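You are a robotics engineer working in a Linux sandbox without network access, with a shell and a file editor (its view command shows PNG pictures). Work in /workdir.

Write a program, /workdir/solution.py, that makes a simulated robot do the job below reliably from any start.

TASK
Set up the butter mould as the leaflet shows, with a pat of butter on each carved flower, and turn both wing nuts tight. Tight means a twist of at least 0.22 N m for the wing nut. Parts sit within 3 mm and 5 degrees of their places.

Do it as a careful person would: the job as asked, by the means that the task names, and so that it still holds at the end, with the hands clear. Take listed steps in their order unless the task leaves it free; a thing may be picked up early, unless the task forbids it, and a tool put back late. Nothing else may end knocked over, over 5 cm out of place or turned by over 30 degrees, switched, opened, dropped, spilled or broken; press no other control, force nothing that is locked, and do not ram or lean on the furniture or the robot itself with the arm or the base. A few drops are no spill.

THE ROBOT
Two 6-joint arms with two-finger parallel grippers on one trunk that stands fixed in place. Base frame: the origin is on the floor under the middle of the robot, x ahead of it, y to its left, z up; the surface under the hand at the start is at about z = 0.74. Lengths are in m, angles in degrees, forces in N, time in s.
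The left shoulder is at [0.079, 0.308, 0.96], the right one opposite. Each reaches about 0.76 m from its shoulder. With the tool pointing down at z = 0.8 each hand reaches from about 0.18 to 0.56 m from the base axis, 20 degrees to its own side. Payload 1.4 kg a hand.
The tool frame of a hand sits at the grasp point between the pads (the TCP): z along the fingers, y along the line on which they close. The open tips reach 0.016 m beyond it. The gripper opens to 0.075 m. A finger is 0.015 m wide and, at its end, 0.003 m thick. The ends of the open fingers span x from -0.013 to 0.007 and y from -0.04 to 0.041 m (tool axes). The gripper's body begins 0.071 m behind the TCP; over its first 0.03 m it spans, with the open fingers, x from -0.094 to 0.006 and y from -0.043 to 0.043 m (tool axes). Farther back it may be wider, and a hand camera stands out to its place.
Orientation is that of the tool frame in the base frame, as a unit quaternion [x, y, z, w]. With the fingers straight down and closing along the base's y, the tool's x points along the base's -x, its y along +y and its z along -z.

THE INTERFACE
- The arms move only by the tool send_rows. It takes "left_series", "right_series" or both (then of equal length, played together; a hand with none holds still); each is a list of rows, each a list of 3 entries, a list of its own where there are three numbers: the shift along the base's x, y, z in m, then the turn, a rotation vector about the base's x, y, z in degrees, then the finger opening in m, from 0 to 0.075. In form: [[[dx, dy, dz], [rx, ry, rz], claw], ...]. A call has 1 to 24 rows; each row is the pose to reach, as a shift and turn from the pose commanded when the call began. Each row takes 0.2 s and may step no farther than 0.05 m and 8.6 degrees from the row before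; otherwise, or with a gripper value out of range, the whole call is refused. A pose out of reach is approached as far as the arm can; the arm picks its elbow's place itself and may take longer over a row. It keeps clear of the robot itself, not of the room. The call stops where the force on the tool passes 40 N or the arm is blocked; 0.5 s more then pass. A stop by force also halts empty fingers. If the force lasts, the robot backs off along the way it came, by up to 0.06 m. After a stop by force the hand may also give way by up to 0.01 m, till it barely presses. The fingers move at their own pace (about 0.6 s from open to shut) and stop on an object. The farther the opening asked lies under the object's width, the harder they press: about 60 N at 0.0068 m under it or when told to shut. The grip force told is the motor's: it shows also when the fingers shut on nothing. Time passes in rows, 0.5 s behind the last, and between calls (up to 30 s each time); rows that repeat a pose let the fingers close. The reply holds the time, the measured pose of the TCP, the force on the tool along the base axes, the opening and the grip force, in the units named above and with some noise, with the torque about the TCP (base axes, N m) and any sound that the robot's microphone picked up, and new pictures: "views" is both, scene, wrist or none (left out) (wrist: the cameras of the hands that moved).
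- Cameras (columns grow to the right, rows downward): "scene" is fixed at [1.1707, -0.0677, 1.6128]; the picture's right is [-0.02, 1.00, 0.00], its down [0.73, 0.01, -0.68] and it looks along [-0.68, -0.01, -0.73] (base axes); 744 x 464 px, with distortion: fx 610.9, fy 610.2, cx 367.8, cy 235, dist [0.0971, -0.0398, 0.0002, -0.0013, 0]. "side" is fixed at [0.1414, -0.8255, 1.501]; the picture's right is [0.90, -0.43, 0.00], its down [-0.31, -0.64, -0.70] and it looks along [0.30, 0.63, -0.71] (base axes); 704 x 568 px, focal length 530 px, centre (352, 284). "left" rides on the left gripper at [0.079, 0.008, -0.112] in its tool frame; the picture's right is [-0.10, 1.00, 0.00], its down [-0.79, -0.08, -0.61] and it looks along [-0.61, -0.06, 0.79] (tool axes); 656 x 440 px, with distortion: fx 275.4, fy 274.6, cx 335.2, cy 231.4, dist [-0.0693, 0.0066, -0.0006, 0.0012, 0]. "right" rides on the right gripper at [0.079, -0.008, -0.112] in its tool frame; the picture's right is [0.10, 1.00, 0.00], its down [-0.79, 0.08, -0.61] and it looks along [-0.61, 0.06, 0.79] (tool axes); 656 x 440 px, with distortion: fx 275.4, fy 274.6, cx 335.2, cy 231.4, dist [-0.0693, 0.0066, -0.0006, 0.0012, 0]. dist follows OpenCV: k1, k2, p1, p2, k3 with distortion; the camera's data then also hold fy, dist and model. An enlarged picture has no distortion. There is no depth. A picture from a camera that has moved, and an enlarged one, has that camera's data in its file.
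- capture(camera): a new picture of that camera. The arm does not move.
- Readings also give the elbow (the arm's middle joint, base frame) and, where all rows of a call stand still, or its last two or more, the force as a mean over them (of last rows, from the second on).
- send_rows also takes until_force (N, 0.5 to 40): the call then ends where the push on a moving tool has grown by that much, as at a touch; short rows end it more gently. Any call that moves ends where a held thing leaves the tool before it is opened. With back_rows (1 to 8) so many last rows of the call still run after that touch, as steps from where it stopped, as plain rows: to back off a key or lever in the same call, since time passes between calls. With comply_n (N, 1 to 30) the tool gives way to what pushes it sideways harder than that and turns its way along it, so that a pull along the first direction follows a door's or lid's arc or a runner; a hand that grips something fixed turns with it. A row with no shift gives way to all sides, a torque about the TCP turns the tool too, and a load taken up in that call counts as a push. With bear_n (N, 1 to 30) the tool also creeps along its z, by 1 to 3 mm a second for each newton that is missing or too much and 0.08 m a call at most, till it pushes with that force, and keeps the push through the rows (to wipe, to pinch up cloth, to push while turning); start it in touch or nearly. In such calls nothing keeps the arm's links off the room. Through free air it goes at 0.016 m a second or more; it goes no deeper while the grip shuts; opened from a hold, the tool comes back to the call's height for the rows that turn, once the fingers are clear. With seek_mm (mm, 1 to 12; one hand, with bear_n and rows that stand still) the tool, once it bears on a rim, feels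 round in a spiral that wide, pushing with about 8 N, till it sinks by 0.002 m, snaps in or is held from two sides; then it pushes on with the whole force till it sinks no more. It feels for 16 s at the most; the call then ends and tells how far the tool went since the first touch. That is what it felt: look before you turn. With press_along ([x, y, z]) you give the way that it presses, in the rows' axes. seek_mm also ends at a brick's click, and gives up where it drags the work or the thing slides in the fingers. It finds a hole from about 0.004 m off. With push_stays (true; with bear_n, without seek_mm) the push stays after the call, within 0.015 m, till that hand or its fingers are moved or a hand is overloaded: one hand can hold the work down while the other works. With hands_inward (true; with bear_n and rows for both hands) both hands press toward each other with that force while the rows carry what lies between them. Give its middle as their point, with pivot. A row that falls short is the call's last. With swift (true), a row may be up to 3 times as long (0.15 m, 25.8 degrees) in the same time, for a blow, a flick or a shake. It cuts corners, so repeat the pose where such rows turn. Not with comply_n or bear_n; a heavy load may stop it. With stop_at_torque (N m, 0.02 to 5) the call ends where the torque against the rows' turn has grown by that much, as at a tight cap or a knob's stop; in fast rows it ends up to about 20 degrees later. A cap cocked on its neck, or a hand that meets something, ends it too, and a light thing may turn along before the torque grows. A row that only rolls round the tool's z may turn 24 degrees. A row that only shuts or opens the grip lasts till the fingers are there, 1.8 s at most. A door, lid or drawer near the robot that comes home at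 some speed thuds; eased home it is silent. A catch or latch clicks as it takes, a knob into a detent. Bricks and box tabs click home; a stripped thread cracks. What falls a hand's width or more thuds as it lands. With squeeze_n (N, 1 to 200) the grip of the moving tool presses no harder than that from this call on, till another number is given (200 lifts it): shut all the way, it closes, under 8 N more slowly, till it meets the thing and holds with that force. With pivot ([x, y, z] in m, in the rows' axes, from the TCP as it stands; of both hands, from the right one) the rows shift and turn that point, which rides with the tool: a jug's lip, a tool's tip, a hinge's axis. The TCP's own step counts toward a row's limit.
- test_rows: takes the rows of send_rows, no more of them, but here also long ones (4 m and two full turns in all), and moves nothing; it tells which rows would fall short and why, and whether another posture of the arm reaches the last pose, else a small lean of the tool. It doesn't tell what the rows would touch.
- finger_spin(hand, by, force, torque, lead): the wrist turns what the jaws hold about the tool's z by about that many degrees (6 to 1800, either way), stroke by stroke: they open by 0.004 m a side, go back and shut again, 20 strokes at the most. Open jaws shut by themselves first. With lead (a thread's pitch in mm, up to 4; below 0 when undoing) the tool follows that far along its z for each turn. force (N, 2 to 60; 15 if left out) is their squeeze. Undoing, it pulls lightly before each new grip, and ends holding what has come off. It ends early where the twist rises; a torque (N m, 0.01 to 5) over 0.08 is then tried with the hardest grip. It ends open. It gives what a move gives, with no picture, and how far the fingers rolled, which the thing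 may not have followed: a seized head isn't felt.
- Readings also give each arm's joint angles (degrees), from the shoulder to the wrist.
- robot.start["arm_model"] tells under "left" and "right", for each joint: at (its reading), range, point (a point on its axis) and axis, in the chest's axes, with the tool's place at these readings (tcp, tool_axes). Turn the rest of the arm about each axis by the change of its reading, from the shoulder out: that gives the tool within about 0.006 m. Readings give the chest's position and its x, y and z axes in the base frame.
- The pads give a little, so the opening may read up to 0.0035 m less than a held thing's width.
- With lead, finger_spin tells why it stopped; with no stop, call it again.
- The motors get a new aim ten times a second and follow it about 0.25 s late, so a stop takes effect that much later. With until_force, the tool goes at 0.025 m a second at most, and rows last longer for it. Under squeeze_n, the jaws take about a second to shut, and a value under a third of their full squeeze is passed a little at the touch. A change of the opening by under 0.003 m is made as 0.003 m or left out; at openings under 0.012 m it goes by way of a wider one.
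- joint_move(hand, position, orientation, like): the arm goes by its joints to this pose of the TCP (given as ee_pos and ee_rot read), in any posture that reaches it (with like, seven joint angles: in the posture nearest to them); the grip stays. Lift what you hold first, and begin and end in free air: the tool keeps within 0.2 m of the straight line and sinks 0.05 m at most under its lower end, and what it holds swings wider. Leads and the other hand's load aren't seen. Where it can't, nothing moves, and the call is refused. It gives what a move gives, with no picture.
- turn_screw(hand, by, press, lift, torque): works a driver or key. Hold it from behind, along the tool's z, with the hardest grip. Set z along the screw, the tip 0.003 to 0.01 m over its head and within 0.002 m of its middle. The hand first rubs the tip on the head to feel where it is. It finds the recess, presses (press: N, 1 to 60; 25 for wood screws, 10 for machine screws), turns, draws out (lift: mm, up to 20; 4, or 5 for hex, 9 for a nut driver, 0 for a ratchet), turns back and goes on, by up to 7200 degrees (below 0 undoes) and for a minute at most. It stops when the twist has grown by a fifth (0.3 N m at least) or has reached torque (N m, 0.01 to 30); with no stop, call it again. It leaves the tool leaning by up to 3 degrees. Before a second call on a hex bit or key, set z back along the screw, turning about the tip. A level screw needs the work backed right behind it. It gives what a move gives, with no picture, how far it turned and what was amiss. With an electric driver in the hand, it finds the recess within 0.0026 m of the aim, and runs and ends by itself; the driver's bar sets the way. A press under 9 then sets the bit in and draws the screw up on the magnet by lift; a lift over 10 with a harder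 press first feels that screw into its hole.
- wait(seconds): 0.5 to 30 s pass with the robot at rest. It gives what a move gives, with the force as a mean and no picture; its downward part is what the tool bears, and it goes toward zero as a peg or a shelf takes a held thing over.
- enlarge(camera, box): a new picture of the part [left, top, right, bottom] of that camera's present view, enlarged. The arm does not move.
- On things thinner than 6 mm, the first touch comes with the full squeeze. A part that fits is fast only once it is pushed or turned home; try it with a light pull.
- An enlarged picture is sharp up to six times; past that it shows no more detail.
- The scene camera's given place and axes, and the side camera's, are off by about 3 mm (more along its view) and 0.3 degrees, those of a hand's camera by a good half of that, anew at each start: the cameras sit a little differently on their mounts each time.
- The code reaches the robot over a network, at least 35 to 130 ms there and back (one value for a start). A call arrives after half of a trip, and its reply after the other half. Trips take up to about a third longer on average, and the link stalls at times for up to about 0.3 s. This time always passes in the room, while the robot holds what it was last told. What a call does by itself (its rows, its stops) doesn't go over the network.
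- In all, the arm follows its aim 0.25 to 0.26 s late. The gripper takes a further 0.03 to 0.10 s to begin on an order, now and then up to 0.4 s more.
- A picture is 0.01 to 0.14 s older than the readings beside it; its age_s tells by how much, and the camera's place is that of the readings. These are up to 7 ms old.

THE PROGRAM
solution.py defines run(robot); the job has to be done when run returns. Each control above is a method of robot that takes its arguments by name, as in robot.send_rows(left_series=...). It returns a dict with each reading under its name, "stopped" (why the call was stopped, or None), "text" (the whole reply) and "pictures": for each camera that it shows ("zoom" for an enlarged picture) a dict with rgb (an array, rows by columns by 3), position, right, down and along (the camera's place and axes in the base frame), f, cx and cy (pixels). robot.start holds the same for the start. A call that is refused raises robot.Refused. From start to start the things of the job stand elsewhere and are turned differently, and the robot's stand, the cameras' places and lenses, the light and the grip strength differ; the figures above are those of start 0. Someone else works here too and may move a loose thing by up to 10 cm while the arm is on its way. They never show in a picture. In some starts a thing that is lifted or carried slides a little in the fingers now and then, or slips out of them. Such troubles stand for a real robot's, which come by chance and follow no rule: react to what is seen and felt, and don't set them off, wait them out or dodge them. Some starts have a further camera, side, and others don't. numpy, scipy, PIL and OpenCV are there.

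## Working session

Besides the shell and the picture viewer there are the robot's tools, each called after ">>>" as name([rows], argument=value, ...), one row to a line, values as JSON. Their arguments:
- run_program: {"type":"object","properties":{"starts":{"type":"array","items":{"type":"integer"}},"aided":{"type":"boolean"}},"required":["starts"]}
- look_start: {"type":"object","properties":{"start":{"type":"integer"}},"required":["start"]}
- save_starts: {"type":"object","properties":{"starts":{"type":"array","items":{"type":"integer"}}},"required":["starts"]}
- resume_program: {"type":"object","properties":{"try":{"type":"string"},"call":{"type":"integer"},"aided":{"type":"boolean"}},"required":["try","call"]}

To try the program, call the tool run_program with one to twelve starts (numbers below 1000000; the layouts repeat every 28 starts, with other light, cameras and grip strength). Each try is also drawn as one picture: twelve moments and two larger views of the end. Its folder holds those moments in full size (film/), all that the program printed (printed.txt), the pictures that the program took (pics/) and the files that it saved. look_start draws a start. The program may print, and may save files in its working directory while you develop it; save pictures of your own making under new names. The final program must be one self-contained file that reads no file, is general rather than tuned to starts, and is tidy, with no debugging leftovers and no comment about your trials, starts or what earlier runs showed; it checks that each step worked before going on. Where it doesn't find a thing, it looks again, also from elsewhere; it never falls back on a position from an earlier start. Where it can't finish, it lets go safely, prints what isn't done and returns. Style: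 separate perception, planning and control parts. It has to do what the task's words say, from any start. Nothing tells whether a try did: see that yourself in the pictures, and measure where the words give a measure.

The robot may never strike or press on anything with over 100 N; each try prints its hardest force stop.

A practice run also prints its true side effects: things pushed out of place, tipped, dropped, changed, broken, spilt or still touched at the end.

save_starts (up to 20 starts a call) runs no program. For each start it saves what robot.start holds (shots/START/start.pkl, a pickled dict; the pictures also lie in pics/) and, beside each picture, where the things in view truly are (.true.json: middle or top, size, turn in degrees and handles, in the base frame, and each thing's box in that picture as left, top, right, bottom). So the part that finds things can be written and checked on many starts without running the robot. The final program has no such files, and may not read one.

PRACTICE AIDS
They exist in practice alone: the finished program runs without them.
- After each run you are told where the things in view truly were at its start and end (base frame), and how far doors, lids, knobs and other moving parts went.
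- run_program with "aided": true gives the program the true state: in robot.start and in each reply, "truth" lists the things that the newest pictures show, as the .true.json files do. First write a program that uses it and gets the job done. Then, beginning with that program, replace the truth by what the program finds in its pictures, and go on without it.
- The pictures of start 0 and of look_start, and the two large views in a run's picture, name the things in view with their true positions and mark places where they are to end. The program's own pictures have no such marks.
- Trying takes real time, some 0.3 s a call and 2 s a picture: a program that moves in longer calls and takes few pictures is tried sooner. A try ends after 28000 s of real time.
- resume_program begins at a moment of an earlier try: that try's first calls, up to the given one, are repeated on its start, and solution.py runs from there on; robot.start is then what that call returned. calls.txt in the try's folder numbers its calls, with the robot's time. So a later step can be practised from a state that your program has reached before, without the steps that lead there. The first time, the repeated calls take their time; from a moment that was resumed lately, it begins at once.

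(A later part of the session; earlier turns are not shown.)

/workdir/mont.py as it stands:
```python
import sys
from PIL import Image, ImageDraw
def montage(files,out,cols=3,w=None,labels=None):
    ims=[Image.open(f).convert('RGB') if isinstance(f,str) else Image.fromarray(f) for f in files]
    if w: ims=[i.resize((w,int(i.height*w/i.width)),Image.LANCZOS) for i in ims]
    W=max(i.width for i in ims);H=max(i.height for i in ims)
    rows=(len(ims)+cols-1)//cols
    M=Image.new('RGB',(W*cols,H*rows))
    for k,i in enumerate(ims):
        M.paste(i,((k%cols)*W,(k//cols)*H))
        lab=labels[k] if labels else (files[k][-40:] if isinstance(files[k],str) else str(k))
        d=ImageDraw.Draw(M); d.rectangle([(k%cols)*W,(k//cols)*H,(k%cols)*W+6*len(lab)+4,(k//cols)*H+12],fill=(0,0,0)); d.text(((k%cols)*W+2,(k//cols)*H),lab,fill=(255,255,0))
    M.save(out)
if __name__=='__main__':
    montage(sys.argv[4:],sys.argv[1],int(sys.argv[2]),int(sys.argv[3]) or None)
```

>>> run_program(starts=[0])

```text
start 0: the program ran to its end; ended at 5 s after 5 calls; force stops 0; side effects: none; picture: runs/004_start0/film.png
truly, at the start (base frame, m): mould base middle [0.47, -0.093, 0.8], turned -92.0 degrees; long side middle [0.372, 0.305, 0.776], turned 24.0 degrees; long side middle [0.393, 0.259, 0.776], turned 24.0 degrees; cross board middle [0.413, 0.213, 0.773], turned 24.0 degrees; cross board middle [0.434, 0.168, 0.773], turned 24.0 degrees; cross board middle [0.454, 0.122, 0.773], turned 24.0 degrees; carved plate middle [0.692, 0.129, 0.746], turned -144.0 degrees; butter pat middle [0.379, -0.377, 0.762], turned 6.0 degrees; pressing block middle [0.338, 0.031, 0.756], turned 16.0 degrees; carved plate middle [0.592, -0.404, 0.746], turned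 141.0 degrees; butter pat middle [0.388, -0.462, 0.762], turned 6.0 degrees; pressing block middle [0.347, -0.088, 0.756], turned -159.0 degrees; press bar middle [0.286, -0.421, 0.747], turned -93.0 degrees; wing nut middle [0.582, 0.013, 0.749], turned -137.0 degrees; wing nut middle [0.629, -0.217, 0.749], turned 76.0 degrees; butter slate middle [0.383, -0.419, 0.744], turned -84.0 degrees
truly, at the end (base frame, m): mould base middle [0.47, -0.093, 0.8], turned -92.0 degrees; long side middle [0.372, 0.305, 0.776], turned 24.0 degrees; long side middle [0.393, 0.259, 0.776], turned 24.0 degrees; cross board middle [0.413, 0.213, 0.773], turned 24.0 degrees; cross board middle [0.434, 0.168, 0.773], turned 24.0 degrees; cross board middle [0.454, 0.122, 0.773], turned 24.0 degrees; carved plate middle [0.692, 0.129, 0.746], turned -144.0 degrees; butter pat middle [0.379, -0.377, 0.762], turned 6.0 degrees; pressing block middle [0.338, 0.031, 0.756], turned 16.0 degrees; carved plate middle [0.592, -0.404, 0.746], turned 141.0 degrees; butter pat middle [0.388, -0.462, 0.762], turned 6.0 degrees; pressing block middle [0.347, -0.088, 0.756], turned -159.0 degrees; press bar middle [0.286, -0.421, 0.747], turned -93.0 degrees; wing nut middle [0.582, 0.013, 0.749], turned -137.0 degrees; wing nut middle [0.629, -0.217, 0.749], turned 76.0 degrees; butter slate middle [0.383, -0.419, 0.744], turned -84.0 degrees
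ean force': [-0.07, 0.13, 0.22], 'right_ft_torque': [-0.01, -0.01, 0.01], 'right_width': 0.075, 'right_grasp_force': 0.0, 'right_joint angles': [3.2, 13.0, 0.0, 93.7, 73.9, 89.8, 3.3], 'right_elbow': [0.1391, -0.2961, 1.217], 'chest position': [-0.0001, -0.0001, 0.9601], 'chest axes': [[1.0, 0.0, 0.0], [0.0, 1.0, 0.0], [0.0, 0.0, 1.0]], 'pictures': {}}
2.0699026584625244 {'stopped': None, 'text': "clock: 4.7\nleft_ee_pos: [0.3522, 0.416, 0.9876]\nleft_ee_rot: [-0.001, 1.0, 0.004, 0.001]\nleft_force: [-0.2, -0.1, -0.2]\nleft_mean force: [-0.01, -0.01, -0.09]\nleft_ft_torque: [0.0, -0.02, -0.01]\nleft_width: 0.0\nleft_grasp_force: 44.8\nleft_joint angles: [-18.9, 18.2, 0.0, 81.6, 79.9, 90.5, -18.8]\nleft_elbow: [0.1569, 0.3331, 1.211]\nright_ee_pos: [0.3443, -0.2809, 0.9646]\nright_ee_rot: [0.001, 1.0, 0.002, -0.005]\nright_force: [-0.2, 0.0, -0.5]\nright_mean force: [0.13, 0.07, -0.19]\nright_ft_torque: [-0.02, 0.0, 0.02]\nright_width: 0.075\nright_grasp_force: 0.0\nright_joint angles: [3.2, 13.0, 0.0, 93.7, 73.9, 89.8, 3.3]\nright_elbow: [0.1391, -0.2961, 1.217]\nleft joints allow a turn about the tool's z of: [100.0, -140.0]\nchest position: [-0.0001, -0.0001, 0.9601]\nchest axes: [[1.0, 0.0, 0.0], [0.0, 1.0, 0.0], [0.0, 0.0, 1.0]]", 'clock': 4.7, 'left_ee_pos': [0.3522, 0.416, 0.9876], 'left_ee_rot': [-0.001, 1.0, 0.004, 0.001], 'left_force': [-0.2, -0.1, -0.2], 'left_mean force': [-0.01, -0.01, -0.09], 'left_ft_torque': [0.0, -0.02, -0.01], 'left_width': 0.0, 'left_grasp_force': 44.8, 'left_joint angles': [-18.9, 18.2, 0.0, 81.6, 79.9, 90.5, -18.8], 'left_elbow': [0.1569, 0.3331, 1.211], 'right_ee_pos': [0.3443, -0.2809, 0.9646], 'right_ee_rot': [0.001, 1.0, 0.002, -0.005], 'right_force': [-0.2, 0.0, -0.5], 'right_mean force': [0.13, 0.07, -0.19], 'right_ft_torque': [-0.02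, 0.0, 0.02], 'right_width': 0.075, 'right_grasp_force': 0.0, 'right_joint angles': [3.2, 13.0, 0.0, 93.7, 73.9, 89.8, 3.3], 'right_elbow': [0.1391, -0.2961, 1.217], "left joints allow a turn about the tool's z of": [100.0, -140.0], 'chest position': [-0.0001, -0.0001, 0.9601], 'chest axes': [[1.0, 0.0, 0.0], [0.0, 1.0, 0.0], [0.0, 0.0, 1.0]], 'pictures': {'left': {'position': array([0.2722, 0.4238, 1.1009]), 'right': array([0.0968, 0.9953, 0.0095]), 'down': array([ 0.785 , -0.0822,  0.6141]), 'along': array([ 0.6119, -0.052 , -0.7892]), 'f': 275.4, 'cx': 335.2, 'cy': 231.4, 'fy': 274.6, 'dist': array([-0.0693,  0.0066, -0.0006,  0.0012,  0.    ]), 'model': 'radial', 'age_s': 0.091}}}
```

```bash
cd /workdir; cut -c1-700 runs/004_start0/printed.txt | head -20
```

```text
/workdir/runs/004_start0 2 True
mm 0.11025023460388184
['stopped', 'text', 'clock', 'left_ee_pos', 'left_ee_rot', 'left_force', 'left_ft_torque', 'left_width', 'left_grasp_force', 'left_joint angles', 'left_elbow', 'right_ee_pos', 'right_ee_rot', 'right_force', 'right_ft_torque', 'right_width', 'right_grasp_force', 'right_joint angles', 'right_elbow', 'chest position', 'chest axes', 'pictures', 'arm_model']
None
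1.9406170845031738 {'stopped': None, 'text': "clock: 1.3\nleft_ee_pos: [0.3515, 0.4156, 0.988]\nleft_ee_rot: [-0.001, 1.0, 0.005, 0.004]\nleft_force: [-4.1, -0.2, -1.8]\nleft_ft_torque: [0.01, -0.03, -0.06]\nleft_width: 0.075\nleft_grasp_force: 0.2\nleft_joint angles: [-18.8, 17.9, 0.0, 81.9, 79.6, 90.4, -18.8]\nleft_elbow: [0.156, 0.3329, 1.2109]\nright_ee_pos: [0.3443, -0.2809, 0.9646]\nright_ee_rot: [0.001, 1.0, 0.002, -0.005]\nright_force: [0.5, 0.3, -0.4]\nright_ft_torque: [-0.01, 0.04, -0.01]\nright_width: 0.075\nright_grasp_force: 0.1\nright_joint angles: [3.2, 13.0, 0.0, 93.7, 73.9, 89.8, 3.3]\nright_elbow: [0.1391, -0.2961, 1.217]\nleft joints allow a turn about the tool's z of: [10
0.27198219299316406 {'stopped': None, 'text': 'left hand would fall short: row 1 (row 1: joint 4 at its end (1 is at the shoulder); short by 0.309 m and 0.0 degrees; no clear posture reaches the last pose from here)', 'left hand would fall short': 'row 1 (row 1: joint 4 at its end (1 is at the shoulder); short by 0.309 m and 0.0 degrees; no clear posture reaches the last pose from here)', 'pictures': {}}
1.2449498176574707 {'stopped': None, 'text': 'taken', 'taken': '', 'pictures': {'left': {'position': array([0.2719, 0.424 , 1.1014]), 'right': array([0.0971, 0.9952, 0.0112]), 'down': array([ 0.7825, -0.0833,  0.617 ]), 'along': array([ 0.615 , -0.0512, -0.7868]), 'f': 275.4, 'cx': 335.2, 'cy': 231.4, 'fy': 274.6, 'dist': array([-0.0693,  0.0066, -0.0006,  0.0012,  0.    ]), 'model': 'radial', 'age_s': 0.075}}}
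0.9946649074554443 {'stopped': None, 'text': 'clock: 3.3\nleft_ee_pos: [0.3522, 0.4161, 0.9883]\nleft_ee_rot: [-0.001, 1.0, 0.005, 0.004]\nleft_force: [-1.5, 0.0, -0.2]\nleft_mean force: [-1.4, -0.22, -0.84]\nleft_ft_torque: [0.02, 0.0, -0.05]\nleft_width: 0.075\nleft_grasp_force: 0.0\nleft_joint angles: [-18.9, 18.0, 0.0, 81.7, 79.7, 90.4, -18.8]\nleft_elbow: [0.156, 0.3329, 1.2109]\nright_ee_pos: [0.3443, -0.2809, 0.9646]\nright_ee_rot: [0.001, 1.0, 0.002, -0.005]\nright_force: [0.2, -0.1, -0.3]\nright_mean force: [-0.07, 0.13, 0.22]\nright_ft_torque: [-0.01, -0.01, 0.01]\nright_width: 0.075\nright_grasp_force: 0.0\nright_joint angles: [3.2, 13.0, 0.0, 93.7, 73.9, 89.8, 3.3]\nright_elbow: 
2.0699026584625244 {'stopped': None, 'text': "clock: 4.7\nleft_ee_pos: [0.3522, 0.416, 0.9876]\nleft_ee_rot: [-0.001, 1.0, 0.004, 0.001]\nleft_force: [-0.2, -0.1, -0.2]\nleft_mean force: [-0.01, -0.01, -0.09]\nleft_ft_torque: [0.0, -0.02, -0.01]\nleft_width: 0.0\nleft_grasp_force: 44.8\nleft_joint angles: [-18.9, 18.2, 0.0, 81.6, 79.9, 90.5, -18.8]\nleft_elbow: [0.1569, 0.3331, 1.211]\nright_ee_pos: [0.3443, -0.2809, 0.9646]\nright_ee_rot: [0.001, 1.0, 0.002, -0.005]\nright_force: [-0.2, 0.0, -0.5]\nright_mean force: [0.13, 0.07, -0.19]\nright_ft_torque: [-0.02, 0.0, 0.02]\nright_width: 0.075\nright_grasp_force: 0.0\nright_joint angles: [3.2, 13.0, 0.0, 93.7, 73.9, 89.8, 3.3]\nright_elbow: [
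```

```bash
mkdir -p /workdir/src; cd /workdir/src; cat > geom.py <<'EOF'
import math

import cv2
import numpy as np
from scipy.spatial.transform import Rotation

# ---------------------------------------------------------------- geometry

UP = np.array([0.0, 0.0, 1.0])
MM = 0.001
DEG = math.pi / 180


def unit(v):
    v = np.asarray(v, float)
    return v / (np.linalg.norm(v, axis=-1, keepdims=True) + 1e-12)


def norm(v):
    return float(np.linalg.norm(v))


def exp_rot(v):
    return cv2.Rodrigues(np.asarray(v, float).reshape(3, 1))[0]


def log_rot(rot):
    return Rotation.from_matrix(rot).as_rotvec()


def rot_x(a):
    return exp_rot([a, 0, 0])


def rot_y(a):
    return exp_rot([0, a, 0])


def rot_z(a):
    return exp_rot([0, 0, a])


def pose(rot=None, pos=(0, 0, 0)):
    m = np.eye(4)
    if rot is not None:
        m[:3, :3] = rot
    m[:3, 3] = pos
    return m


def shift(x, y, z):
    return pose(None, (x, y, z))


def inv(m):
    return pose(m[:3, :3].T, -m[:3, :3].T @ m[:3, 3])


def apply(m, pts):
    return np.asarray(pts, float) @ m[:3, :3].T + m[:3, 3]


def moved(m, by=(0, 0, 0), turn=None):
    """The pose m shifted, and turned about its own origin, in the outer frame's axes."""
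    return pose(m[:3, :3] if turn is None else exp_rot(turn) @ m[:3, :3], m[:3, 3] + by)


def pose_gap(a, b):
    """Shift and turn that take pose a to pose b."""
    return b[:3, 3] - a[:3, 3], log_rot(b[:3, :3] @ a[:3, :3].T)


def yaw_of(m):
    return math.atan2(m[1, 0], m[0, 0])


def wrap(a, period=2 * math.pi):
    return (a + period / 2) % period - period / 2


def tool_rot(heading, lean):
    """Fingers closing level, leaning from straight down toward `heading` (away from the camera)."""
    return rot_z(heading) @ rot_y(math.pi - lean)
EOF
cat > kin.py <<'EOF'
from geom import *


class Kinematics:
    """Closed-form model of one arm. Joints: swing, shoulder, elbow, pitch, side, roll (radians)."""

    def __init__(self, model, chest):
        keep = [0, 1, 3, 4, 5, 6]
        point = np.array(model["point"])[keep] + chest
        axis = unit(np.array(model["axis"])[keep])
        at = np.array(model["at"])[keep] * DEG
        tool = pose(Rotation.from_matrix(np.array(model["tool_axes"]).T).as_matrix(), model["tcp"] + chest)
        along = tool[:3, 2]
        wrist = point[5] + along * ((point[4] - point[5]) @ along)
        self.foot = np.array([point[0][0], point[0][1], point[1][2]])
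        self.offset = norm((point[1] - point[0])[:2])
        self.upper = norm(point[2] - point[1])
        self.fore = norm(point[3] - point[2])
        self.neck = norm(wrist - point[3])
        self.wrist = apply(inv(tool), wrist) * [1, 0, 1]
        q = self.solve(tool)[0]
        natural = self.frames(q)[1]
        self.sign = np.sign((natural * axis).sum(1))
        self.zero = q - self.sign * at
        ends = np.array(model["range"])[keep] * DEG * self.sign[:, None] + self.zero[:, None]
        self.low, self.high = ends.min(1), ends.max(1)

    def solve(self, tool):
        """Joint angles for tool poses (..., 4, 4), and how far short of full stretch the arm is."""
        x, z = tool[..., :3, 0], tool[..., :3, 2]
        w = tool[..., :3, :3] @ self.wrist + tool[..., :3, 3] - self.foot
        swing = np.arctan2(w[..., 1], w[..., 0])
        c, s = np.cos(swing), np.sin(swing)
        z_out, z_side = c * z[..., 0] + s * z[..., 1], c * z[..., 1] - s * z[..., 0]
        x_out, x_side = c * x[..., 0] + s * x[..., 1], c * x[..., 1] - s * x[..., 0]
        aim = np.arctan2(z_out, z[..., 2]) % (2 * np.pi)
        side = np.arcsin(np.clip(z_side, -1, 1))
        ca, sa = np.cos(aim), np.sin(aim)
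        roll = np.arctan2(x_side * np.cos(side) - (x_out * sa + x[..., 2] * ca) * np.sin(side),
                          x_out * ca - x[..., 2] * sa)
        out = np.hypot(w[..., 0], w[..., 1]) - self.offset - self.neck * sa
        high = w[..., 2] - self.neck * ca
        span = np.hypot(out, high)
        elbow = np.arccos(np.clip((span ** 2 - self.upper ** 2 - self.fore ** 2) / (2 * self.upper * self.fore), -1, 1))
        shoulder = np.arctan2(out, high) - np.arctan2(self.fore * np.sin(elbow), self.upper + self.fore * np.cos(elbow))
        q = np.stack([swing, shoulder, elbow, aim - shoulder - elbow, side, roll], -1)
        return q, self.upper + self.fore - span

    def frames(self, q):
        """Points on the joints' axes, the axes, and the tool's pose."""
        rot = rot_z(q[0])
        points, axes = [self.foot], [UP]
        p = self.foot + rot[:, 0] * self.offset
        for angle, length in zip(q[1:4], (self.upper, self.fore, self.neck)):
            points.append(p)
            axes.append(rot[:, 1])
            rot = rot @ rot_y(angle)
            p = p + rot[:, 2] * length
        axes.append(-rot[:, 0])
        rot = rot @ rot_x(-q[4])
        axes.append(rot[:, 2])
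        rot = rot @ rot_z(q[5])
        return np.array(points + [p, p]), np.array(axes), pose(rot, p - rot @ self.wrist)

    def jacobian(self, q):
        points, axes, tool = self.frames(q)
        return np.vstack([np.cross(axes, tool[:3, 3] - points).T, axes.T])

    def from_reading(self, angles):
        return np.array(angles)[[0, 1, 3, 4, 5, 6]] * DEG * self.sign + self.zero
EOF
cat > ../t_kin.py <<'EOF'
import sys,pickle; sys.path.insert(0,'src')
from kin import *
np.set_printoptions(precision=4,suppress=True,linewidth=150)
for s in range(0,20,5):
    d=pickle.load(open(f'shots/{s}/start.pkl','rb'))
    for h in ('left','right'):
        k=Kinematics(d['arm_model'][h],np.array(d['chest position']))
        q=k.from_reading(d[h+'_joint angles'])
        T=k.frames(q)[2]
        print(s,h,k.foot,round(k.offset,4),round(k.upper,4),round(k.fore,4),round(k.neck,4),k.wrist,k.sign,k.zero/DEG,T[:3,3]-d[h+'_ee_pos'])
print(k.low/DEG,k.high/DEG)
rng=np.random.default_rng(0)
for i in range(3):
    q=rng.uniform(-.6,.6,6)+[0,.5,1,.5,0,0]
    print(q-k.solve(k.frames(q)[2])[0])
EOF
cd ..; python3 t_kin.py
```

```text
0 left [0.0599 0.2999 0.9601] 0.02 0.264 0.2522 0.074 [-0.044  -0.     -0.1663] [-1.  1.  1.  1.  1. -1.] [  0.006    0.0151 -13.7549  13.7487 -89.9977   0.0074] [-0.      0.0004 -0.    ]
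0 right [ 0.0599 -0.3001  0.9601] 0.02 0.2639 0.2522 0.0739 [-0.044   0.     -0.1663] [ 1.  1.  1.  1. -1.  1.] [  0.004    0.0013 -13.7647  13.7587  89.9978   0.0019] [-0.0001  0.0002 -0.    ]
5 left [0.0601 0.2999 0.9599] 0.02 0.264 0.2523 0.074 [-0.0439  0.     -0.1663] [-1.  1.  1.  1.  1. -1.] [ -0.0058  -0.0068 -13.7506  13.7649 -90.0028  -0.0085] [-0.0001 -0.0002 -0.0001]
5 right [ 0.0601 -0.3001  0.9599] 0.02 0.264 0.2523 0.074 [-0.0441  0.     -0.1663] [ 1.  1.  1.  1. -1.  1.] [ -0.0053   0.0076 -13.7846  13.7746  89.9995  -0.0082] [0.0003 0.0002 0.0002]
10 left [0.0599 0.3001 0.9598] 0.02 0.264 0.2522 0.0739 [-0.044   0.     -0.1663] [-1.  1.  1.  1.  1. -1.] [ -0.0002  -0.0145 -13.7318  13.7484 -89.9951  -0.0085] [-0.0003  0.0003 -0.0005]
10 right [ 0.0599 -0.2999  0.9598] 0.02 0.264 0.2523 0.074 [-0.044  -0.     -0.1663] [ 1.  1.  1.  1. -1.  1.] [ -0.      -0.0051 -13.7497  13.7535  90.0029   0.002 ] [ 0.0002  0.0004 -0.0002]
15 left [0.0601 0.3001 0.9598] 0.02 0.264 0.2522 0.0739 [-0.044   0.     -0.1663] [-1.  1.  1.  1.  1. -1.] [ -0.0001   0.0143 -13.7556  13.7419 -89.9981  -0.0047] [ 0.0002  0.0001 -0.0003]
15 right [ 0.0601 -0.2999  0.9598] 0.02 0.264 0.2522 0.0739 [-0.044  -0.     -0.1664] [ 1.  1.  1.  1. -1.  1.] [  0.0083   0.0103 -13.7556  13.7464  89.9955   0.0138] [ 0.0001  0.0002 -0.    ]
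[-147.9917  -87.9897  -11.7556  -74.2536  -88.0045 -117.9862] [173.0083 118.0103 161.2444 101.7464  87.9955 118.0138]
[-0.  0. -0. -0.  0.  0.]
[-0.  0. -0.  0.  0.  0.]
[ 0. -0.  0.  0. -0. -0.]
```

```bash
cd /workdir; cat > src/explore.py <<'EOF'
import pickle, time, os
from kin import *
class Ex:
    def __init__(s, robot, start=None):
        s.r=robot; st=robot.start; s.last=st
        d=pickle.load(open('/workdir/shots/0/start.pkl','rb')) if 'arm_model' not in st else st
        s.k={h:Kinematics(d['arm_model'][h],np.array(d['chest position'])) for h in('left','right')}
        s.cmd={h:s.read(h) for h in s.k}; s.w={h:st[h+'_width'] for h in s.k}
        s.log=[]
    def read(s,h):
        return pose(Rotation.from_quat(s.last[h+'_ee_rot']).as_matrix(), s.last[h+'_ee_pos'])
    def rec(s,tag,r,**kw):
        e=dict(r); e.pop('text',None); e['tag']=tag; e['cmd']={h:s.cmd[h].copy() for h in s.cmd}; e['last']={k:v for k,v in s.last.items() if k not in('pictures','text')}; e.update(kw); s.log.append(e)
    def save(s): pickle.dump(s.log,open('log.pkl','wb'))
    def rows(s,h,poses,w=None,tag='',**kw):
        if w is not None: s.w[h]=w
        r=None
        for i in range(0,len(poses),24):
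            ch=poses[i:i+24]; rows=[]
            for T in ch:
                d,a=pose_gap(s.cmd[h],T); rows.append([d.tolist(),(a/DEG).tolist(),s.w[h]])
            k=dict(kw)
            if i+24<len(poses): k.pop('views',None)
            r=s.r.send_rows(**{h+'_series':rows},**k); s.last=r; s.cmd[h]=ch[-1].copy()
            if r['stopped']:
                print('STOP',tag,r['stopped']); s.cmd[h]=s.read(h); break
        s.rec(tag,r,hand=h); return r
    def path(s,h,T,step=.04,rstep=7.5,joint=False):
        A=s.cmd[h]; d,a=pose_gap(A,T)
        n=max(1,math.ceil(max(norm(d)/step,norm(a)/DEG/rstep)))
        if not joint: return [moved(A,d*i/n,a*i/n) for i in range(1,n+1)]
        k=s.k[h]; q0=k.solve(A)[0]; q1,m=k.solve(T)
        assert m>0 and (q1>k.low).all() and (q1<k.high).all(), (m,q1/DEG)
        while True:
            P=[A]+[k.frames(q0+(q1-q0)*i/n)[2] for i in range(1,n+1)]
            g=[pose_gap(P[i],P[i+1]) for i in range(n)]
            if max(max(norm(x)/step,norm(y)/DEG/rstep) for x,y in g)<=1.05: return P[1:]
            n+=1
    def go(s,h,T,w=None,tag='',step=.04,rstep=7.5,joint=True,hold=0,**kw):
        return s.rows(h,s.path(h,T,step,rstep,joint)+[T]*hold,w,tag,**kw)
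    def err(s,h,T=None):
        d,a=pose_gap(s.cmd[h] if T is None else T,s.read(h)); return np.round(d/MM,1),np.round(a/DEG,2)
    def zoom(s,cam,pts,tag='',pad=10):
        p=s.r.start['pictures'][cam] if cam in s.r.start['pictures'] else s.cams[cam]
        v=np.array(pts)-p['position']; z=v@p['along']; x=v@p['right']/z; y=v@p['down']/z
        k=1+ (p['dist'][0]*(x*x+y*y) if 'dist' in p else 0)
        u=p['cx']+p['f']*x*k; w=p['cy']+p['f']*y*k; H,W=p['rgb'].shape[:2]
        box=[int(max(0,u.min()-pad)),int(max(0,w.min()-pad)),int(min(W,u.max()+pad)),int(min(H,w.max()+pad))]
        if box[2]-box[0]<10 or box[3]-box[1]<10: return
        r=s.r.enlarge(camera=cam,box=box); s.rec(tag,r,cam=cam); return r
def cube(c,r): return np.array(c)+np.array([[i,j,k] for i in(-1,1) for j in(-1,1) for k in(-1,1)])*r
EOF
cat > solution.py <<'EOF'
import sys; sys.path.insert(0,'/workdir/src')
from explore import *
def run(robot):
    e=Ex(robot)
    th=robot.start['truth']
    th=th['things'] if isinstance(th,dict) and 'things' in th else th
    print(type(th), str(th)[:300])
    base=np.array([t['centre'] for t in th if t['name']=='mould base'][0])
    park={'left':pose(tool_rot(0.5,0),[.25,.45,1.0]),'right':pose(tool_rot(-0.5,0),[.25,-.45,1.0])}
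    for h in park: e.go(h,park[h])
    for cam in ('scene','side'):
        e.zoom(cam,cube(base,[.07,.14,.06]),'base')
        e.zoom(cam,cube(base+[0,.08,0],[.06,.06,.06]),'base')
        e.zoom(cam,cube(base-[0,.08,0],[.06,.06,.06]),'base')
    rng=np.random.default_rng(1)
    for h in park:
        k=e.k[h]; n=0
        while n<16:
            head=rng.uniform(-2,2); lean=rng.uniform(-10,45)*DEG
            R=tool_rot(head,lean); 
            look=base+[rng.uniform(-.03,.03),rng.uniform(-.05,.05),-.04]
            dirn=R@unit([-0.35,0,0.94])
            cam=look-dirn*rng.uniform(.22,.33)
            T=pose(R,cam-R@[.079,0,-.112])
            q,m=k.solve(T)
            if m<.005 or (q<k.low+.1).any() or (q>k.high-.1).any() or T[2,3]<.89 or cam[2]<.93 or T[0,3]>.56: continue
            n+=1
            hi=e.cmd[h].copy()
            e.go(h,T,hold=1,tag='view',views='wrist')
            print(h,n,np.round(q/DEG),e.err(h),e.last[h+'_force'],e.last[h+'_ft_torque'])
            if n in (3,9):
                for cam in('scene','side'): e.zoom(cam,cube(T[:3,3]-R[:,2]*.08,.09),'hand')
        # small steps
        if h=='left':
          for ax in range(3):
            for sg in (1,1,1,1,1,1,-1,-1,-1,-1,-1,-1):
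                d=np.zeros(3); d[ax]=sg*.0007
                p0=e.read(h)
                e.rows(h,[moved(e.cmd[h],d)],tag='step')
                print('step',ax,sg,e.err(h,p0),e.err(h),e.last[h+'_force'])
        e.go(h,moved(e.cmd[h],[-.03,0,.03]),joint=False)
        e.go(h,park[h])
    e.save()
EOF
```

```text
(no output)
```

>>> run_program(starts=[5,3], aided=true)

```text
start 5: the program crashed; ended at 0 s after 1 calls; force stops 0; side effects: none; picture: runs/005_start5/film.png
truly, at the start (base frame, m): mould base middle [0.484, 0.091, 0.8], turned 94.0 degrees; long side middle [0.318, 0.461, 0.776], turned 2.0 degrees; long side middle [0.319, 0.411, 0.776], turned 2.0 degrees; cross board middle [0.321, 0.361, 0.773], turned 2.0 degrees; cross board middle [0.322, 0.311, 0.773], turned 2.0 degrees; cross board middle [0.323, 0.261, 0.773], turned 2.0 degrees; carved plate middle [0.561, 0.337, 0.746], turned -38.0 degrees; butter pat middle [0.367, -0.197, 0.762], turned -15.0 degrees; pressing block middle [0.439, 0.351, 0.756], turned -147.0 degrees; carved plate middle [0.383, -0.386, 0.746], turned -179.0 degrees; butter pat middle [0.344, -0.28, 0.762], turned -15.0 degrees; pressing block middle [0.529, -0.284, 0.756], turned -74.0 degrees; press bar middle [0.237, -0.256, 0.747], turned -83.0 degrees; wing nut middle [0.466, -0.122, 0.749], turned -59.0 degrees; wing nut middle [0.229, 0.045, 0.749], turned -133.0 degrees; butter slate middle [0.355, -0.239, 0.744], turned -105.0 degrees
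truly, at the end (base frame, m): mould base middle [0.484, 0.091, 0.8], turned 94.0 degrees; long side middle [0.318, 0.461, 0.776], turned 2.0 degrees; long side middle [0.319, 0.411, 0.776], turned 2.0 degrees; cross board middle [0.321, 0.361, 0.773], turned 2.0 degrees; cross board middle [0.322, 0.311, 0.773], turned 2.0 degrees; cross board middle [0.323, 0.261, 0.773], turned 2.0 degrees; carved plate middle [0.561, 0.337, 0.746], turned -38.0 degrees; butter pat middle [0.367, -0.197, 0.762], turned -15.0 degrees; pressing block middle [0.439, 0.351, 0.756], turned -147.0 degrees; carved plate middle [0.383, -0.386, 0.746], turned -179.0 degrees; butter pat middle [0.344, -0.28, 0.762], turned -15.0 degrees; pressing block middle [0.529, -0.284, 0.756], turned -74.0 degrees; press bar middle [0.237, -0.256, 0.747], turned -83.0 degrees; wing nut middle [0.466, -0.122, 0.749], turned -59.0 degrees; wing nut middle [0.229, 0.045, 0.749], turned -133.0 degrees; butter slate middle [0.355, -0.239, 0.744], turned -105.0 degrees
<class 'list'> [{'name': 'mould base', 'centre': [0.484, 0.091, 0.8], 'size': [0.274, 0.124, 0.12], 'yaw': 94.0, 'tilt': 0, 'foot_top_z': [0.74, 0.86]}, {'name': 'long side', 'centre': [0.318, 0.461, 0.776], 'size': [0.196, 0.01, 0.056], 'yaw': 2.0, 'tilt': 0, 'foot_top_z': [0.748, 0.804]}, {'name': 'long side', '
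Traceback (most recent call last):
  File "solution.py", line 10, in run
    for h in park: e.go(h,park[h])
                   ~~~~^^^^^^^^^^^
  File "/workdir/src/explore.py", line 40, in go
    return s.rows(h,s.path(h,T,step,rstep,joint)+[T]*hold,w,tag,**kw)
           ~~~~~~^^^^^^^^^^^^^^^^^^^^^^^^^^^^^^^^^^^^^^^^^^^^^^^^^^^^
  File "/workdir/src/explore.py", line 24, in rows
    r=s.r.send_rows(**{h+'_series':rows},**k); s.last=r; s.cmd[h]=ch[-1].copy()
Refused: 0.0751 is not a number from 0 to 0.075

start 3: the program ran to its end; ended at 123 s after 88 calls; force stops 0; side effects: none; picture: runs/005_start3/film.png
truly, at the start (base frame, m): mould base middle [0.481, -0.015, 0.8], turned -87.0 degrees; long side middle [0.375, 0.405, 0.776], turned -9.0 degrees; long side middle [0.367, 0.355, 0.776], turned -9.0 degrees; cross board middle [0.36, 0.306, 0.773], turned -9.0 degrees; cross board middle [0.352, 0.256, 0.773], turned -9.0 degrees; cross board middle [0.345, 0.207, 0.773], turned -9.0 degrees; carved plate middle [0.542, 0.42, 0.746], turned -51.0 degrees; butter pat middle [0.366, -0.286, 0.762], turned -1.0 degrees; pressing block middle [0.528, 0.28, 0.756], turned -10.0 degrees; carved plate middle [0.518, -0.24, 0.746], turned 33.0 degrees; butter pat middle [0.365, -0.372, 0.762], turned -1.0 degrees; pressing block middle [0.595, -0.492, 0.756], turned -109.0 degrees; press bar middle [0.259, -0.282, 0.747], turned -98.0 degrees; wing nut middle [0.358, 0.015, 0.749], turned 55.0 degrees; wing nut middle [0.284, 0.021, 0.749], turned -166.0 degrees; board stand middle [0.36, 0.306, 0.75], turned -99.0 degrees
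truly, at the end (base frame, m): mould base middle [0.481, -0.015, 0.8], turned -87.0 degrees; long side middle [0.375, 0.405, 0.776], turned -9.0 degrees; long side middle [0.367, 0.355, 0.776], turned -9.0 degrees; cross board middle [0.36, 0.306, 0.773], turned -9.0 degrees; cross board middle [0.352, 0.256, 0.773], turned -9.0 degrees; cross board middle [0.345, 0.207, 0.773], turned -9.0 degrees; carved plate middle [0.542, 0.42, 0.746], turned -51.0 degrees; butter pat middle [0.366, -0.286, 0.762], turned -1.0 degrees; pressing block middle [0.528, 0.28, 0.756], turned -10.0 degrees; carved plate middle [0.518, -0.24, 0.746], turned 33.0 degrees; butter pat middle [0.365, -0.372, 0.762], turned -1.0 degrees; pressing block middle [0.595, -0.492, 0.756], turned -109.0 degrees; press bar middle [0.259, -0.282, 0.747], turned -98.0 degrees; wing nut middle [0.358, 0.015, 0.749], turned 55.0 degrees; wing nut middle [0.284, 0.021, 0.749], turned -166.0 degrees; butter slate middle [0.365, -0.329, 0.744], turned -91.0 degrees
,  0.3, -1.2]), array([0.  , 0.31, 0.03])) [1.4, -0.8, -0.4]
step 2 -1 (array([ 1. ,  0.8, -0.7]), array([ 0.06, -0.1 ,  0.16])) (array([-0.2,  1.1, -1.2]), array([0.06, 0.21, 0.19])) [5.9, -4.3, 0.5]
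step 2 -1 (array([-1.1, -0.5, -0.8]), array([-0.06,  0.1 , -0.06])) (array([-1.3,  0.6, -1.3]), array([-0.  ,  0.31,  0.13])) [2.2, -1.0, -0.1]
right 1 [ 40.  23.  77.  59. -11.  28.] (array([-1. , -0.9,  1. ]), array([-0.09,  0.23, -0.02])) [-1.3, -0.3, -0.8] [0.0, 0.03, 0.0]
right 2 [ 26.  37.  49.  86.  12. -56.] (array([-1.1,  1.2,  0.9]), array([ 0.02, -0.3 ,  0.13])) [-2.0, -1.3, -0.7] [-0.01, -0.02, -0.02]
right 3 [ 44.  31.  71.  61. -22.  50.] (array([-0.7, -0.1, -2.1]), array([ 0.01,  0.35, -0.01])) [1.0, 2.3, 0.6] [-0.01, 0.04, 0.02]
right 4 [ 49.   9. 104.  35. -15.  23.] (array([ 0.8, -0.2, -0.9]), array([-0.07,  0.08, -0.17])) [0.8, 0.7, 0.5] [0.01, 0.0, 0.0]
right 5 [ 47.  27.  74.  65. -26.  61.] (array([-1.5, -0.1,  0.7]), array([-0.17, -0.18,  0.22])) [-0.5, -0.6, -0.8] [0.0, 0.03, 0.03]
right 6 [ 30.  20.  90.  40.  11. -19.] (array([-0.5,  0.5, -2.1]), array([-0.28,  0.24, -0.12])) [0.8, 0.6, 0.4] [-0.01, -0.02, -0.03]
right 7 [29. 52. 33. 95. -2. 87.] (array([-0.5,  1.1,  1.7]), array([-0.08, -0.23,  0.05])) [-1.6, -1.0, -0.3] [0.03, -0.02, 0.0]
right 8 [ 26.  41.  43.  88.   5. -32.] (array([-0.5,  1. , -3. ]), array([-0.16,  0.32, -0.04])) [0.0, 1.8, 0.5] [-0.05, 0.01, -0.04]
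right 9 [ 39.  53.  33.  81. -11.  40.] (array([-0.1, -0.8,  2.8]), array([ 0.49, -0.22,  0.19])) [-0.4, -0.8, 0.6] [0.03, 0.03, 0.03]
right 10 [ 28.  24.  77.  62.   8. -23.] (array([ 0.7,  0.3, -1. ]), array([ 0.04,  0.09, -0.18])) [1.4, 0.6, 0.4] [-0.01, 0.04, -0.01]
right 11 [35. 36. 61. 70. -5. 21.] (array([ 0.7, -0.7,  1.8]), array([ 0.08, -0.09,  0.08])) [-0.8, -0.6, 0.2] [0.02, 0.01, -0.01]
right 12 [ 53.  31.  66.  74. -25.  69.] (array([ 1.5,  0.5, -2. ]), array([ 0.09, -0.14,  0.33])) [0.1, 0.7, 0.0] [0.01, 0.02, 0.0]
right 13 [ 56.  46.  45.  81. -30.  74.] (array([-0.7, -1. ,  1. ]), array([ 0.12,  0.28, -0.08])) [-0.8, -1.3, -0.1] [0.01, -0.01, 0.02]
right 14 [ 39.  20.  80.  63. -14.  37.] (array([ 0.3,  1. , -1.6]), array([-0.09, -0.4 , -0.34])) [1.1, 1.0, 0.1] [0.01, -0.02, -0.03]
right 15 [ 37.   9. 106.  29.  -3.   4.] (array([-0.1,  0. , -0.7]), array([-0.16,  0.08,  0.13])) [0.6, 1.4, -0.9] [0.02, -0.02, -0.01]
right 16 [ 39.  49.  40.  88. -14.  75.] (array([-0.1, -1.7,  1.8]), array([ 0.2 , -0.19, -0.12])) [-1.5, -1.4, 0.4] [0.0, 0.03, 0.02]
```

```bash
cd /workdir; sed -i 's/s.w={h:st\[h+._width.\] for h in s.k}/s.w={h:min(.075,st[h+"_width"]) for h in s.k}/' src/explore.py; grep step runs/005_start3/printed.txt | sed 's/array//g; s/ \+/ /g' | cut -c1-130; python3 mont.py v/a.png 4 460 runs/005_start3/pics/0*_left.png; ls runs/005_start3/pics | grep -c png; ls runs/005_start3/pics/*zoom.png
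```

```text
step 0 1 (([1.1, 0.8, 0.3]), ([-0.06, 0.1 , 0.1 ])) (([0.5, 0.9, 1.8]), ([-0.39, 0.08, -0.29])) [-6.2, 3.8, -2.1]
step 0 1 (([-0.5, -1.3, 0.5]), ([-0.04, -0.16, -0.1 ])) (([-0.7, -0.4, 2.3]), ([-0.42, -0.08, -0.4 ])) [-1.2, 1.4, -0.8]
step 0 1 (([ 1. , -0.1, 0.4]), ([-0. , -0. , 0.1])) (([-0.4, -0.5, 2.7]), ([-0.42, -0.08, -0.3 ])) [-2.0, 1.0, -1.0]
step 0 1 (([ 1.1, -0.1, -1.2]), ([0., 0., 0.])) (([-0. , -0.6, 1.5]), ([-0.42, -0.08, -0.3 ])) [-1.8, 0.9, -0.8]
step 0 1 (([ 0.5, -0.8, -0.1]), ([0.1 , 0.06, 0. ])) (([-0.2, -1.4, 1.4]), ([-0.33, -0.02, -0.3 ])) [-3.1, 1.0, -0.7]
step 0 1 (([0. , 0. , 0.1]), ([0., 0., 0.])) (([-0.9, -1.4, 1.5]), ([-0.33, -0.02, -0.3 ])) [-2.1, 1.7, -1.7]
step 0 -1 (([0.1, 0. , 0. ]), ([0., 0., 0.])) (([-0.1, -1.4, 1.5]), ([-0.33, -0.02, -0.3 ])) [-1.7, 1.8, -0.3]
step 0 -1 (([-1.8, 0.8, -2.8]), ([ 0.27, 0.44, -0.08])) (([-1.2, -0.6, -1.3]), ([-0.05, 0.42, -0.38])) [-7.0, 5.0, -0.2]
step 0 -1 (([0.5, 0. , 0.9]), ([-0.1 , -0.06, 0.1 ])) (([-0. , -0.6, -0.4]), ([-0.15, 0.36, -0.28])) [-1.5, 0.3, 0.4]
step 0 -1 (([-1.4, 0.1, -2.6]), ([0.26, 0.02, 0.06])) (([-0.7, -0.5, -3. ]), ([ 0.1 , 0.38, -0.22])) [6.8, -3.3, 0.8]
step 0 -1 (([-0.8, 1. , -0.2]), ([-0. , -0.01, 0.26])) (([-0.8, 0.5, -3.2]), ([0.1 , 0.37, 0.04])) [1.9, -1.1, 1.2]
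step 0 -1 (([-0.8, 0.4, 0.4]), ([0., 0., 0.])) (([-0.9, 0.9, -2.8]), ([0.1 , 0.37, 0.04])) [1.4, -1.4, 1.1]
step 1 1 (([-0.1, 0. , -0.1]), ([0.04, 0.16, 0. ])) (([-1. , 0.2, -2.9]), ([0.14, 0.53, 0.04])) [2.5, -0.6, 0.2]
step 1 1 (([0.2, 0.3, 0.3]), ([-0.14, -0.22, -0.01])) (([-0.8, -0.2, -2.6]), ([0. , 0.31, 0.03])) [6.2, -3.3, -0.5]
step 1 1 (([-0.7, 0.6, -0.4]), ([0.1 , 0.06, 0. ])) (([-1.5, -0.3, -3. ]), ([0.1 , 0.37, 0.04])) [2.3, -0.9, 0.2]
step 1 1 (([0.5, 0.5, 0.4]), ([-0. , -0. , 0.1])) (([-1. , -0.5, -2.6]), ([0.1 , 0.37, 0.13])) [-0.6, 0.5, -1.0]
step 1 1 (([-0.1, 1.2, -0.7]), ([0., 0., 0.])) (([-1.1, -0. , -3.3]), ([0.1 , 0.37, 0.13])) [3.4, -2.5, 0.7]
step 1 1 (([-0.2, -0.1, -0.3]), ([0.04, 0.16, 0. ])) (([-1.3, -0.8, -3.6]), ([0.13, 0.52, 0.14])) [1.3, -1.7, 1.0]
step 1 -1 (([0., 0., 0.]), ([0., 0., 0.])) (([-1.3, -0.1, -3.6]), ([0.13, 0.52, 0.14])) [2.6, -1.8, 0.4]
step 1 -1 (([-0.3, -0.3, -0.1]), ([0., 0., 0.])) (([-1.6, 0.3, -3.7]), ([0.13, 0.52, 0.14])) [0.4, -1.1, -0.4]
step 1 -1 (([ 1.3, -1.4, 2.8]), ([-0.21, -0.53, -0.11])) (([-0.3, -0.4, -0.9]), ([-0.07, -0.01, 0.02])) [-1.1, 0.6, -0.8]
step 1 -1 (([-0.6, -0.3, 0.1]), ([0., 0., 0.])) (([-0.9, -0. , -0.8]), ([-0.07, -0.01, 0.02])) [-0.4, 0.1, -0.4]
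step 1 -1 (([ 1.1, -1.1, 2.1]), ([-0.14, -0.22, 0.09])) (([ 0.2, -0.4, 1.3]), ([-0.21, -0.23, 0.11])) [-7.2, 4.6, -2.1]
step 1 -1 (([ 0.1, -0.1, 0.4]), ([-0.09, -0.06, -0.1 ])) (([0.3, 0.2, 1.7]), ([-0.31, -0.28, 0.01])) [-1.1, 0.9, 0.1]
step 2 1 (([ 0.1, -0.6, 0.8]), ([0., 0., 0.])) (([ 0.4, -0.4, 1.8]), ([-0.31, -0.28, 0.01])) [-5.6, 3.5, -0.4]
step 2 1 (([-0.1, 0.3, 0.3]), ([0.1 , 0.06, 0. ])) (([ 0.3, -0.1, 1.4]), ([-0.21, -0.22, 0.02])) [-3.9, 2.0, -1.0]
step 2 1 (([-0.1, 0.1, 1. ]), ([0., 0., 0.])) (([ 0.2, -0. , 1.7]), ([-0.21, -0.22, 0.02])) [-3.3, 3.2, -1.5]
step 2 1 (([ 0.4, -0.2, 1.1]), ([-0.1 , -0.06, -0. ])) (([ 0.6, -0.2, 2.1]), ([-0.31, -0.28, 0.01])) [-3.3, 1.6, -1.1]
step 2 1 (([0.1, 0. , 0.1]), ([0., 0., 0.])) (([ 0.7, -0.2, 1.5]), ([-0.31, -0.28, 0.01])) [-1.8, 1.9, 0.1]
step 2 1 (([-0.4, 0.3, 0.1]), ([0.1 , 0.06, 0. ])) (([0.3, 0.1, 0.9]), ([-0.21, -0.22, 0.02])) [-0.2, 0.7, 0.1]
step 2 -1 (([ 0.1, -0.1, -0.5]), ([0., 0., 0.])) (([ 0.4, -0. , 1.1]), ([-0.21, -0.22, 0.02])) [-0.9, 1.7, 0.0]
step 2 -1 (([0.4, 0.1, 0.3]), ([-0. , -0. , 0.16])) (([0.8, 0.1, 2.1]), ([-0.21, -0.23, 0.17])) [5.4, -3.3, 2.0]
step 2 -1 (([-0.7, -0.7, -1.2]), ([ 0.04, 0.16, -0.15])) (([ 0.1, -0.6, 1.6]), ([-0.17, -0.07, 0.02])) [1.4, -0.4, 0.1]
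step 2 -1 (([-1.3, 0.9, -3.5]), ([0.17, 0.38, 0.01])) (([-1.2, 0.3, -1.2]), ([0. , 0.31, 0.03])) [1.4, -0.8, -0.4]
step 2 -1 (([ 1. , 0.8, -0.7]), ([ 0.06, -0.1 , 0.16])) (([-0.2, 1.1, -1.2]), ([0.06, 0.21, 0.19])) [5.9, -4.3, 0.5]
step 2 -1 (([-1.1, -0.5, -0.8]), ([-0.06, 0.1 , -0.06])) (([-1.3, 0.6, -1.3]), ([-0. , 0.31, 0.13])) [2.2, -1.0, -0.1]
50
runs/005_start3/pics/004_zoom.png
runs/005_start3/pics/005_zoom.png
runs/005_start3/pics/006_zoom.png
runs/005_start3/pics/007_zoom.png
runs/005_start3/pics/008_zoom.png
runs/005_start3/pics/009_zoom.png
runs/005_start3/pics/014_zoom.png
runs/005_start3/pics/015_zoom.png
runs/005_start3/pics/024_zoom.png
runs/005_start3/pics/025_zoom.png
runs/005_start3/pics/084_zoom.png
runs/005_start3/pics/085_zoom.png
runs/005_start3/pics/094_zoom.png
runs/005_start3/pics/095_zoom.png
```

View /workdir/v/a.png

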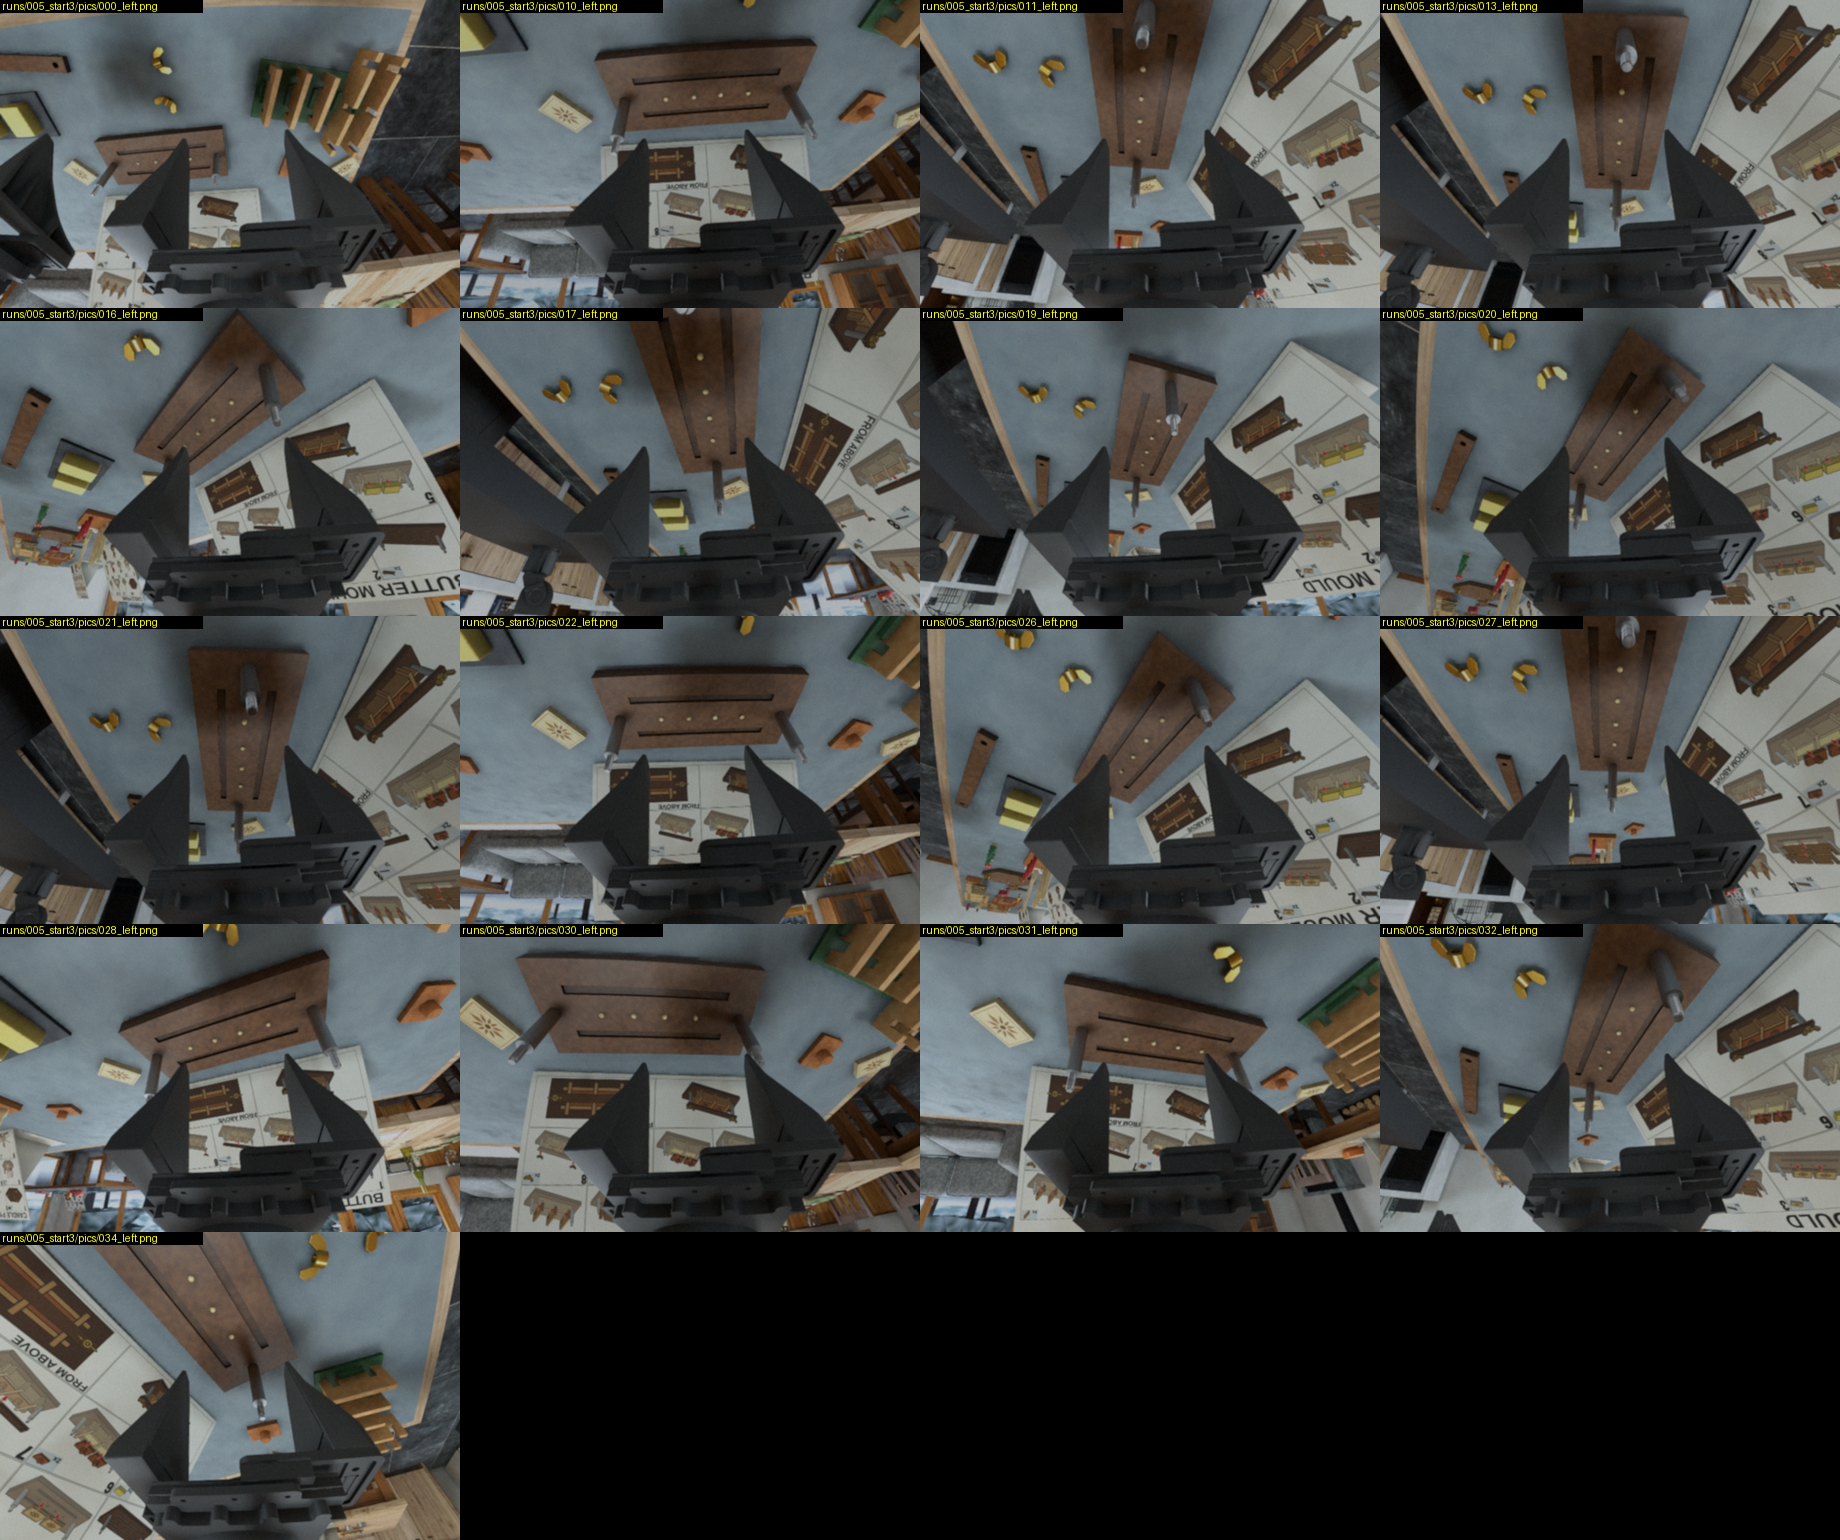

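```bash
cd /workdir; python3 mont.py v/a.png 3 560 runs/005_start3/pics/{014,015,024,025,084,085,094,095,008}_zoom.png
```

```text
(no output)
```

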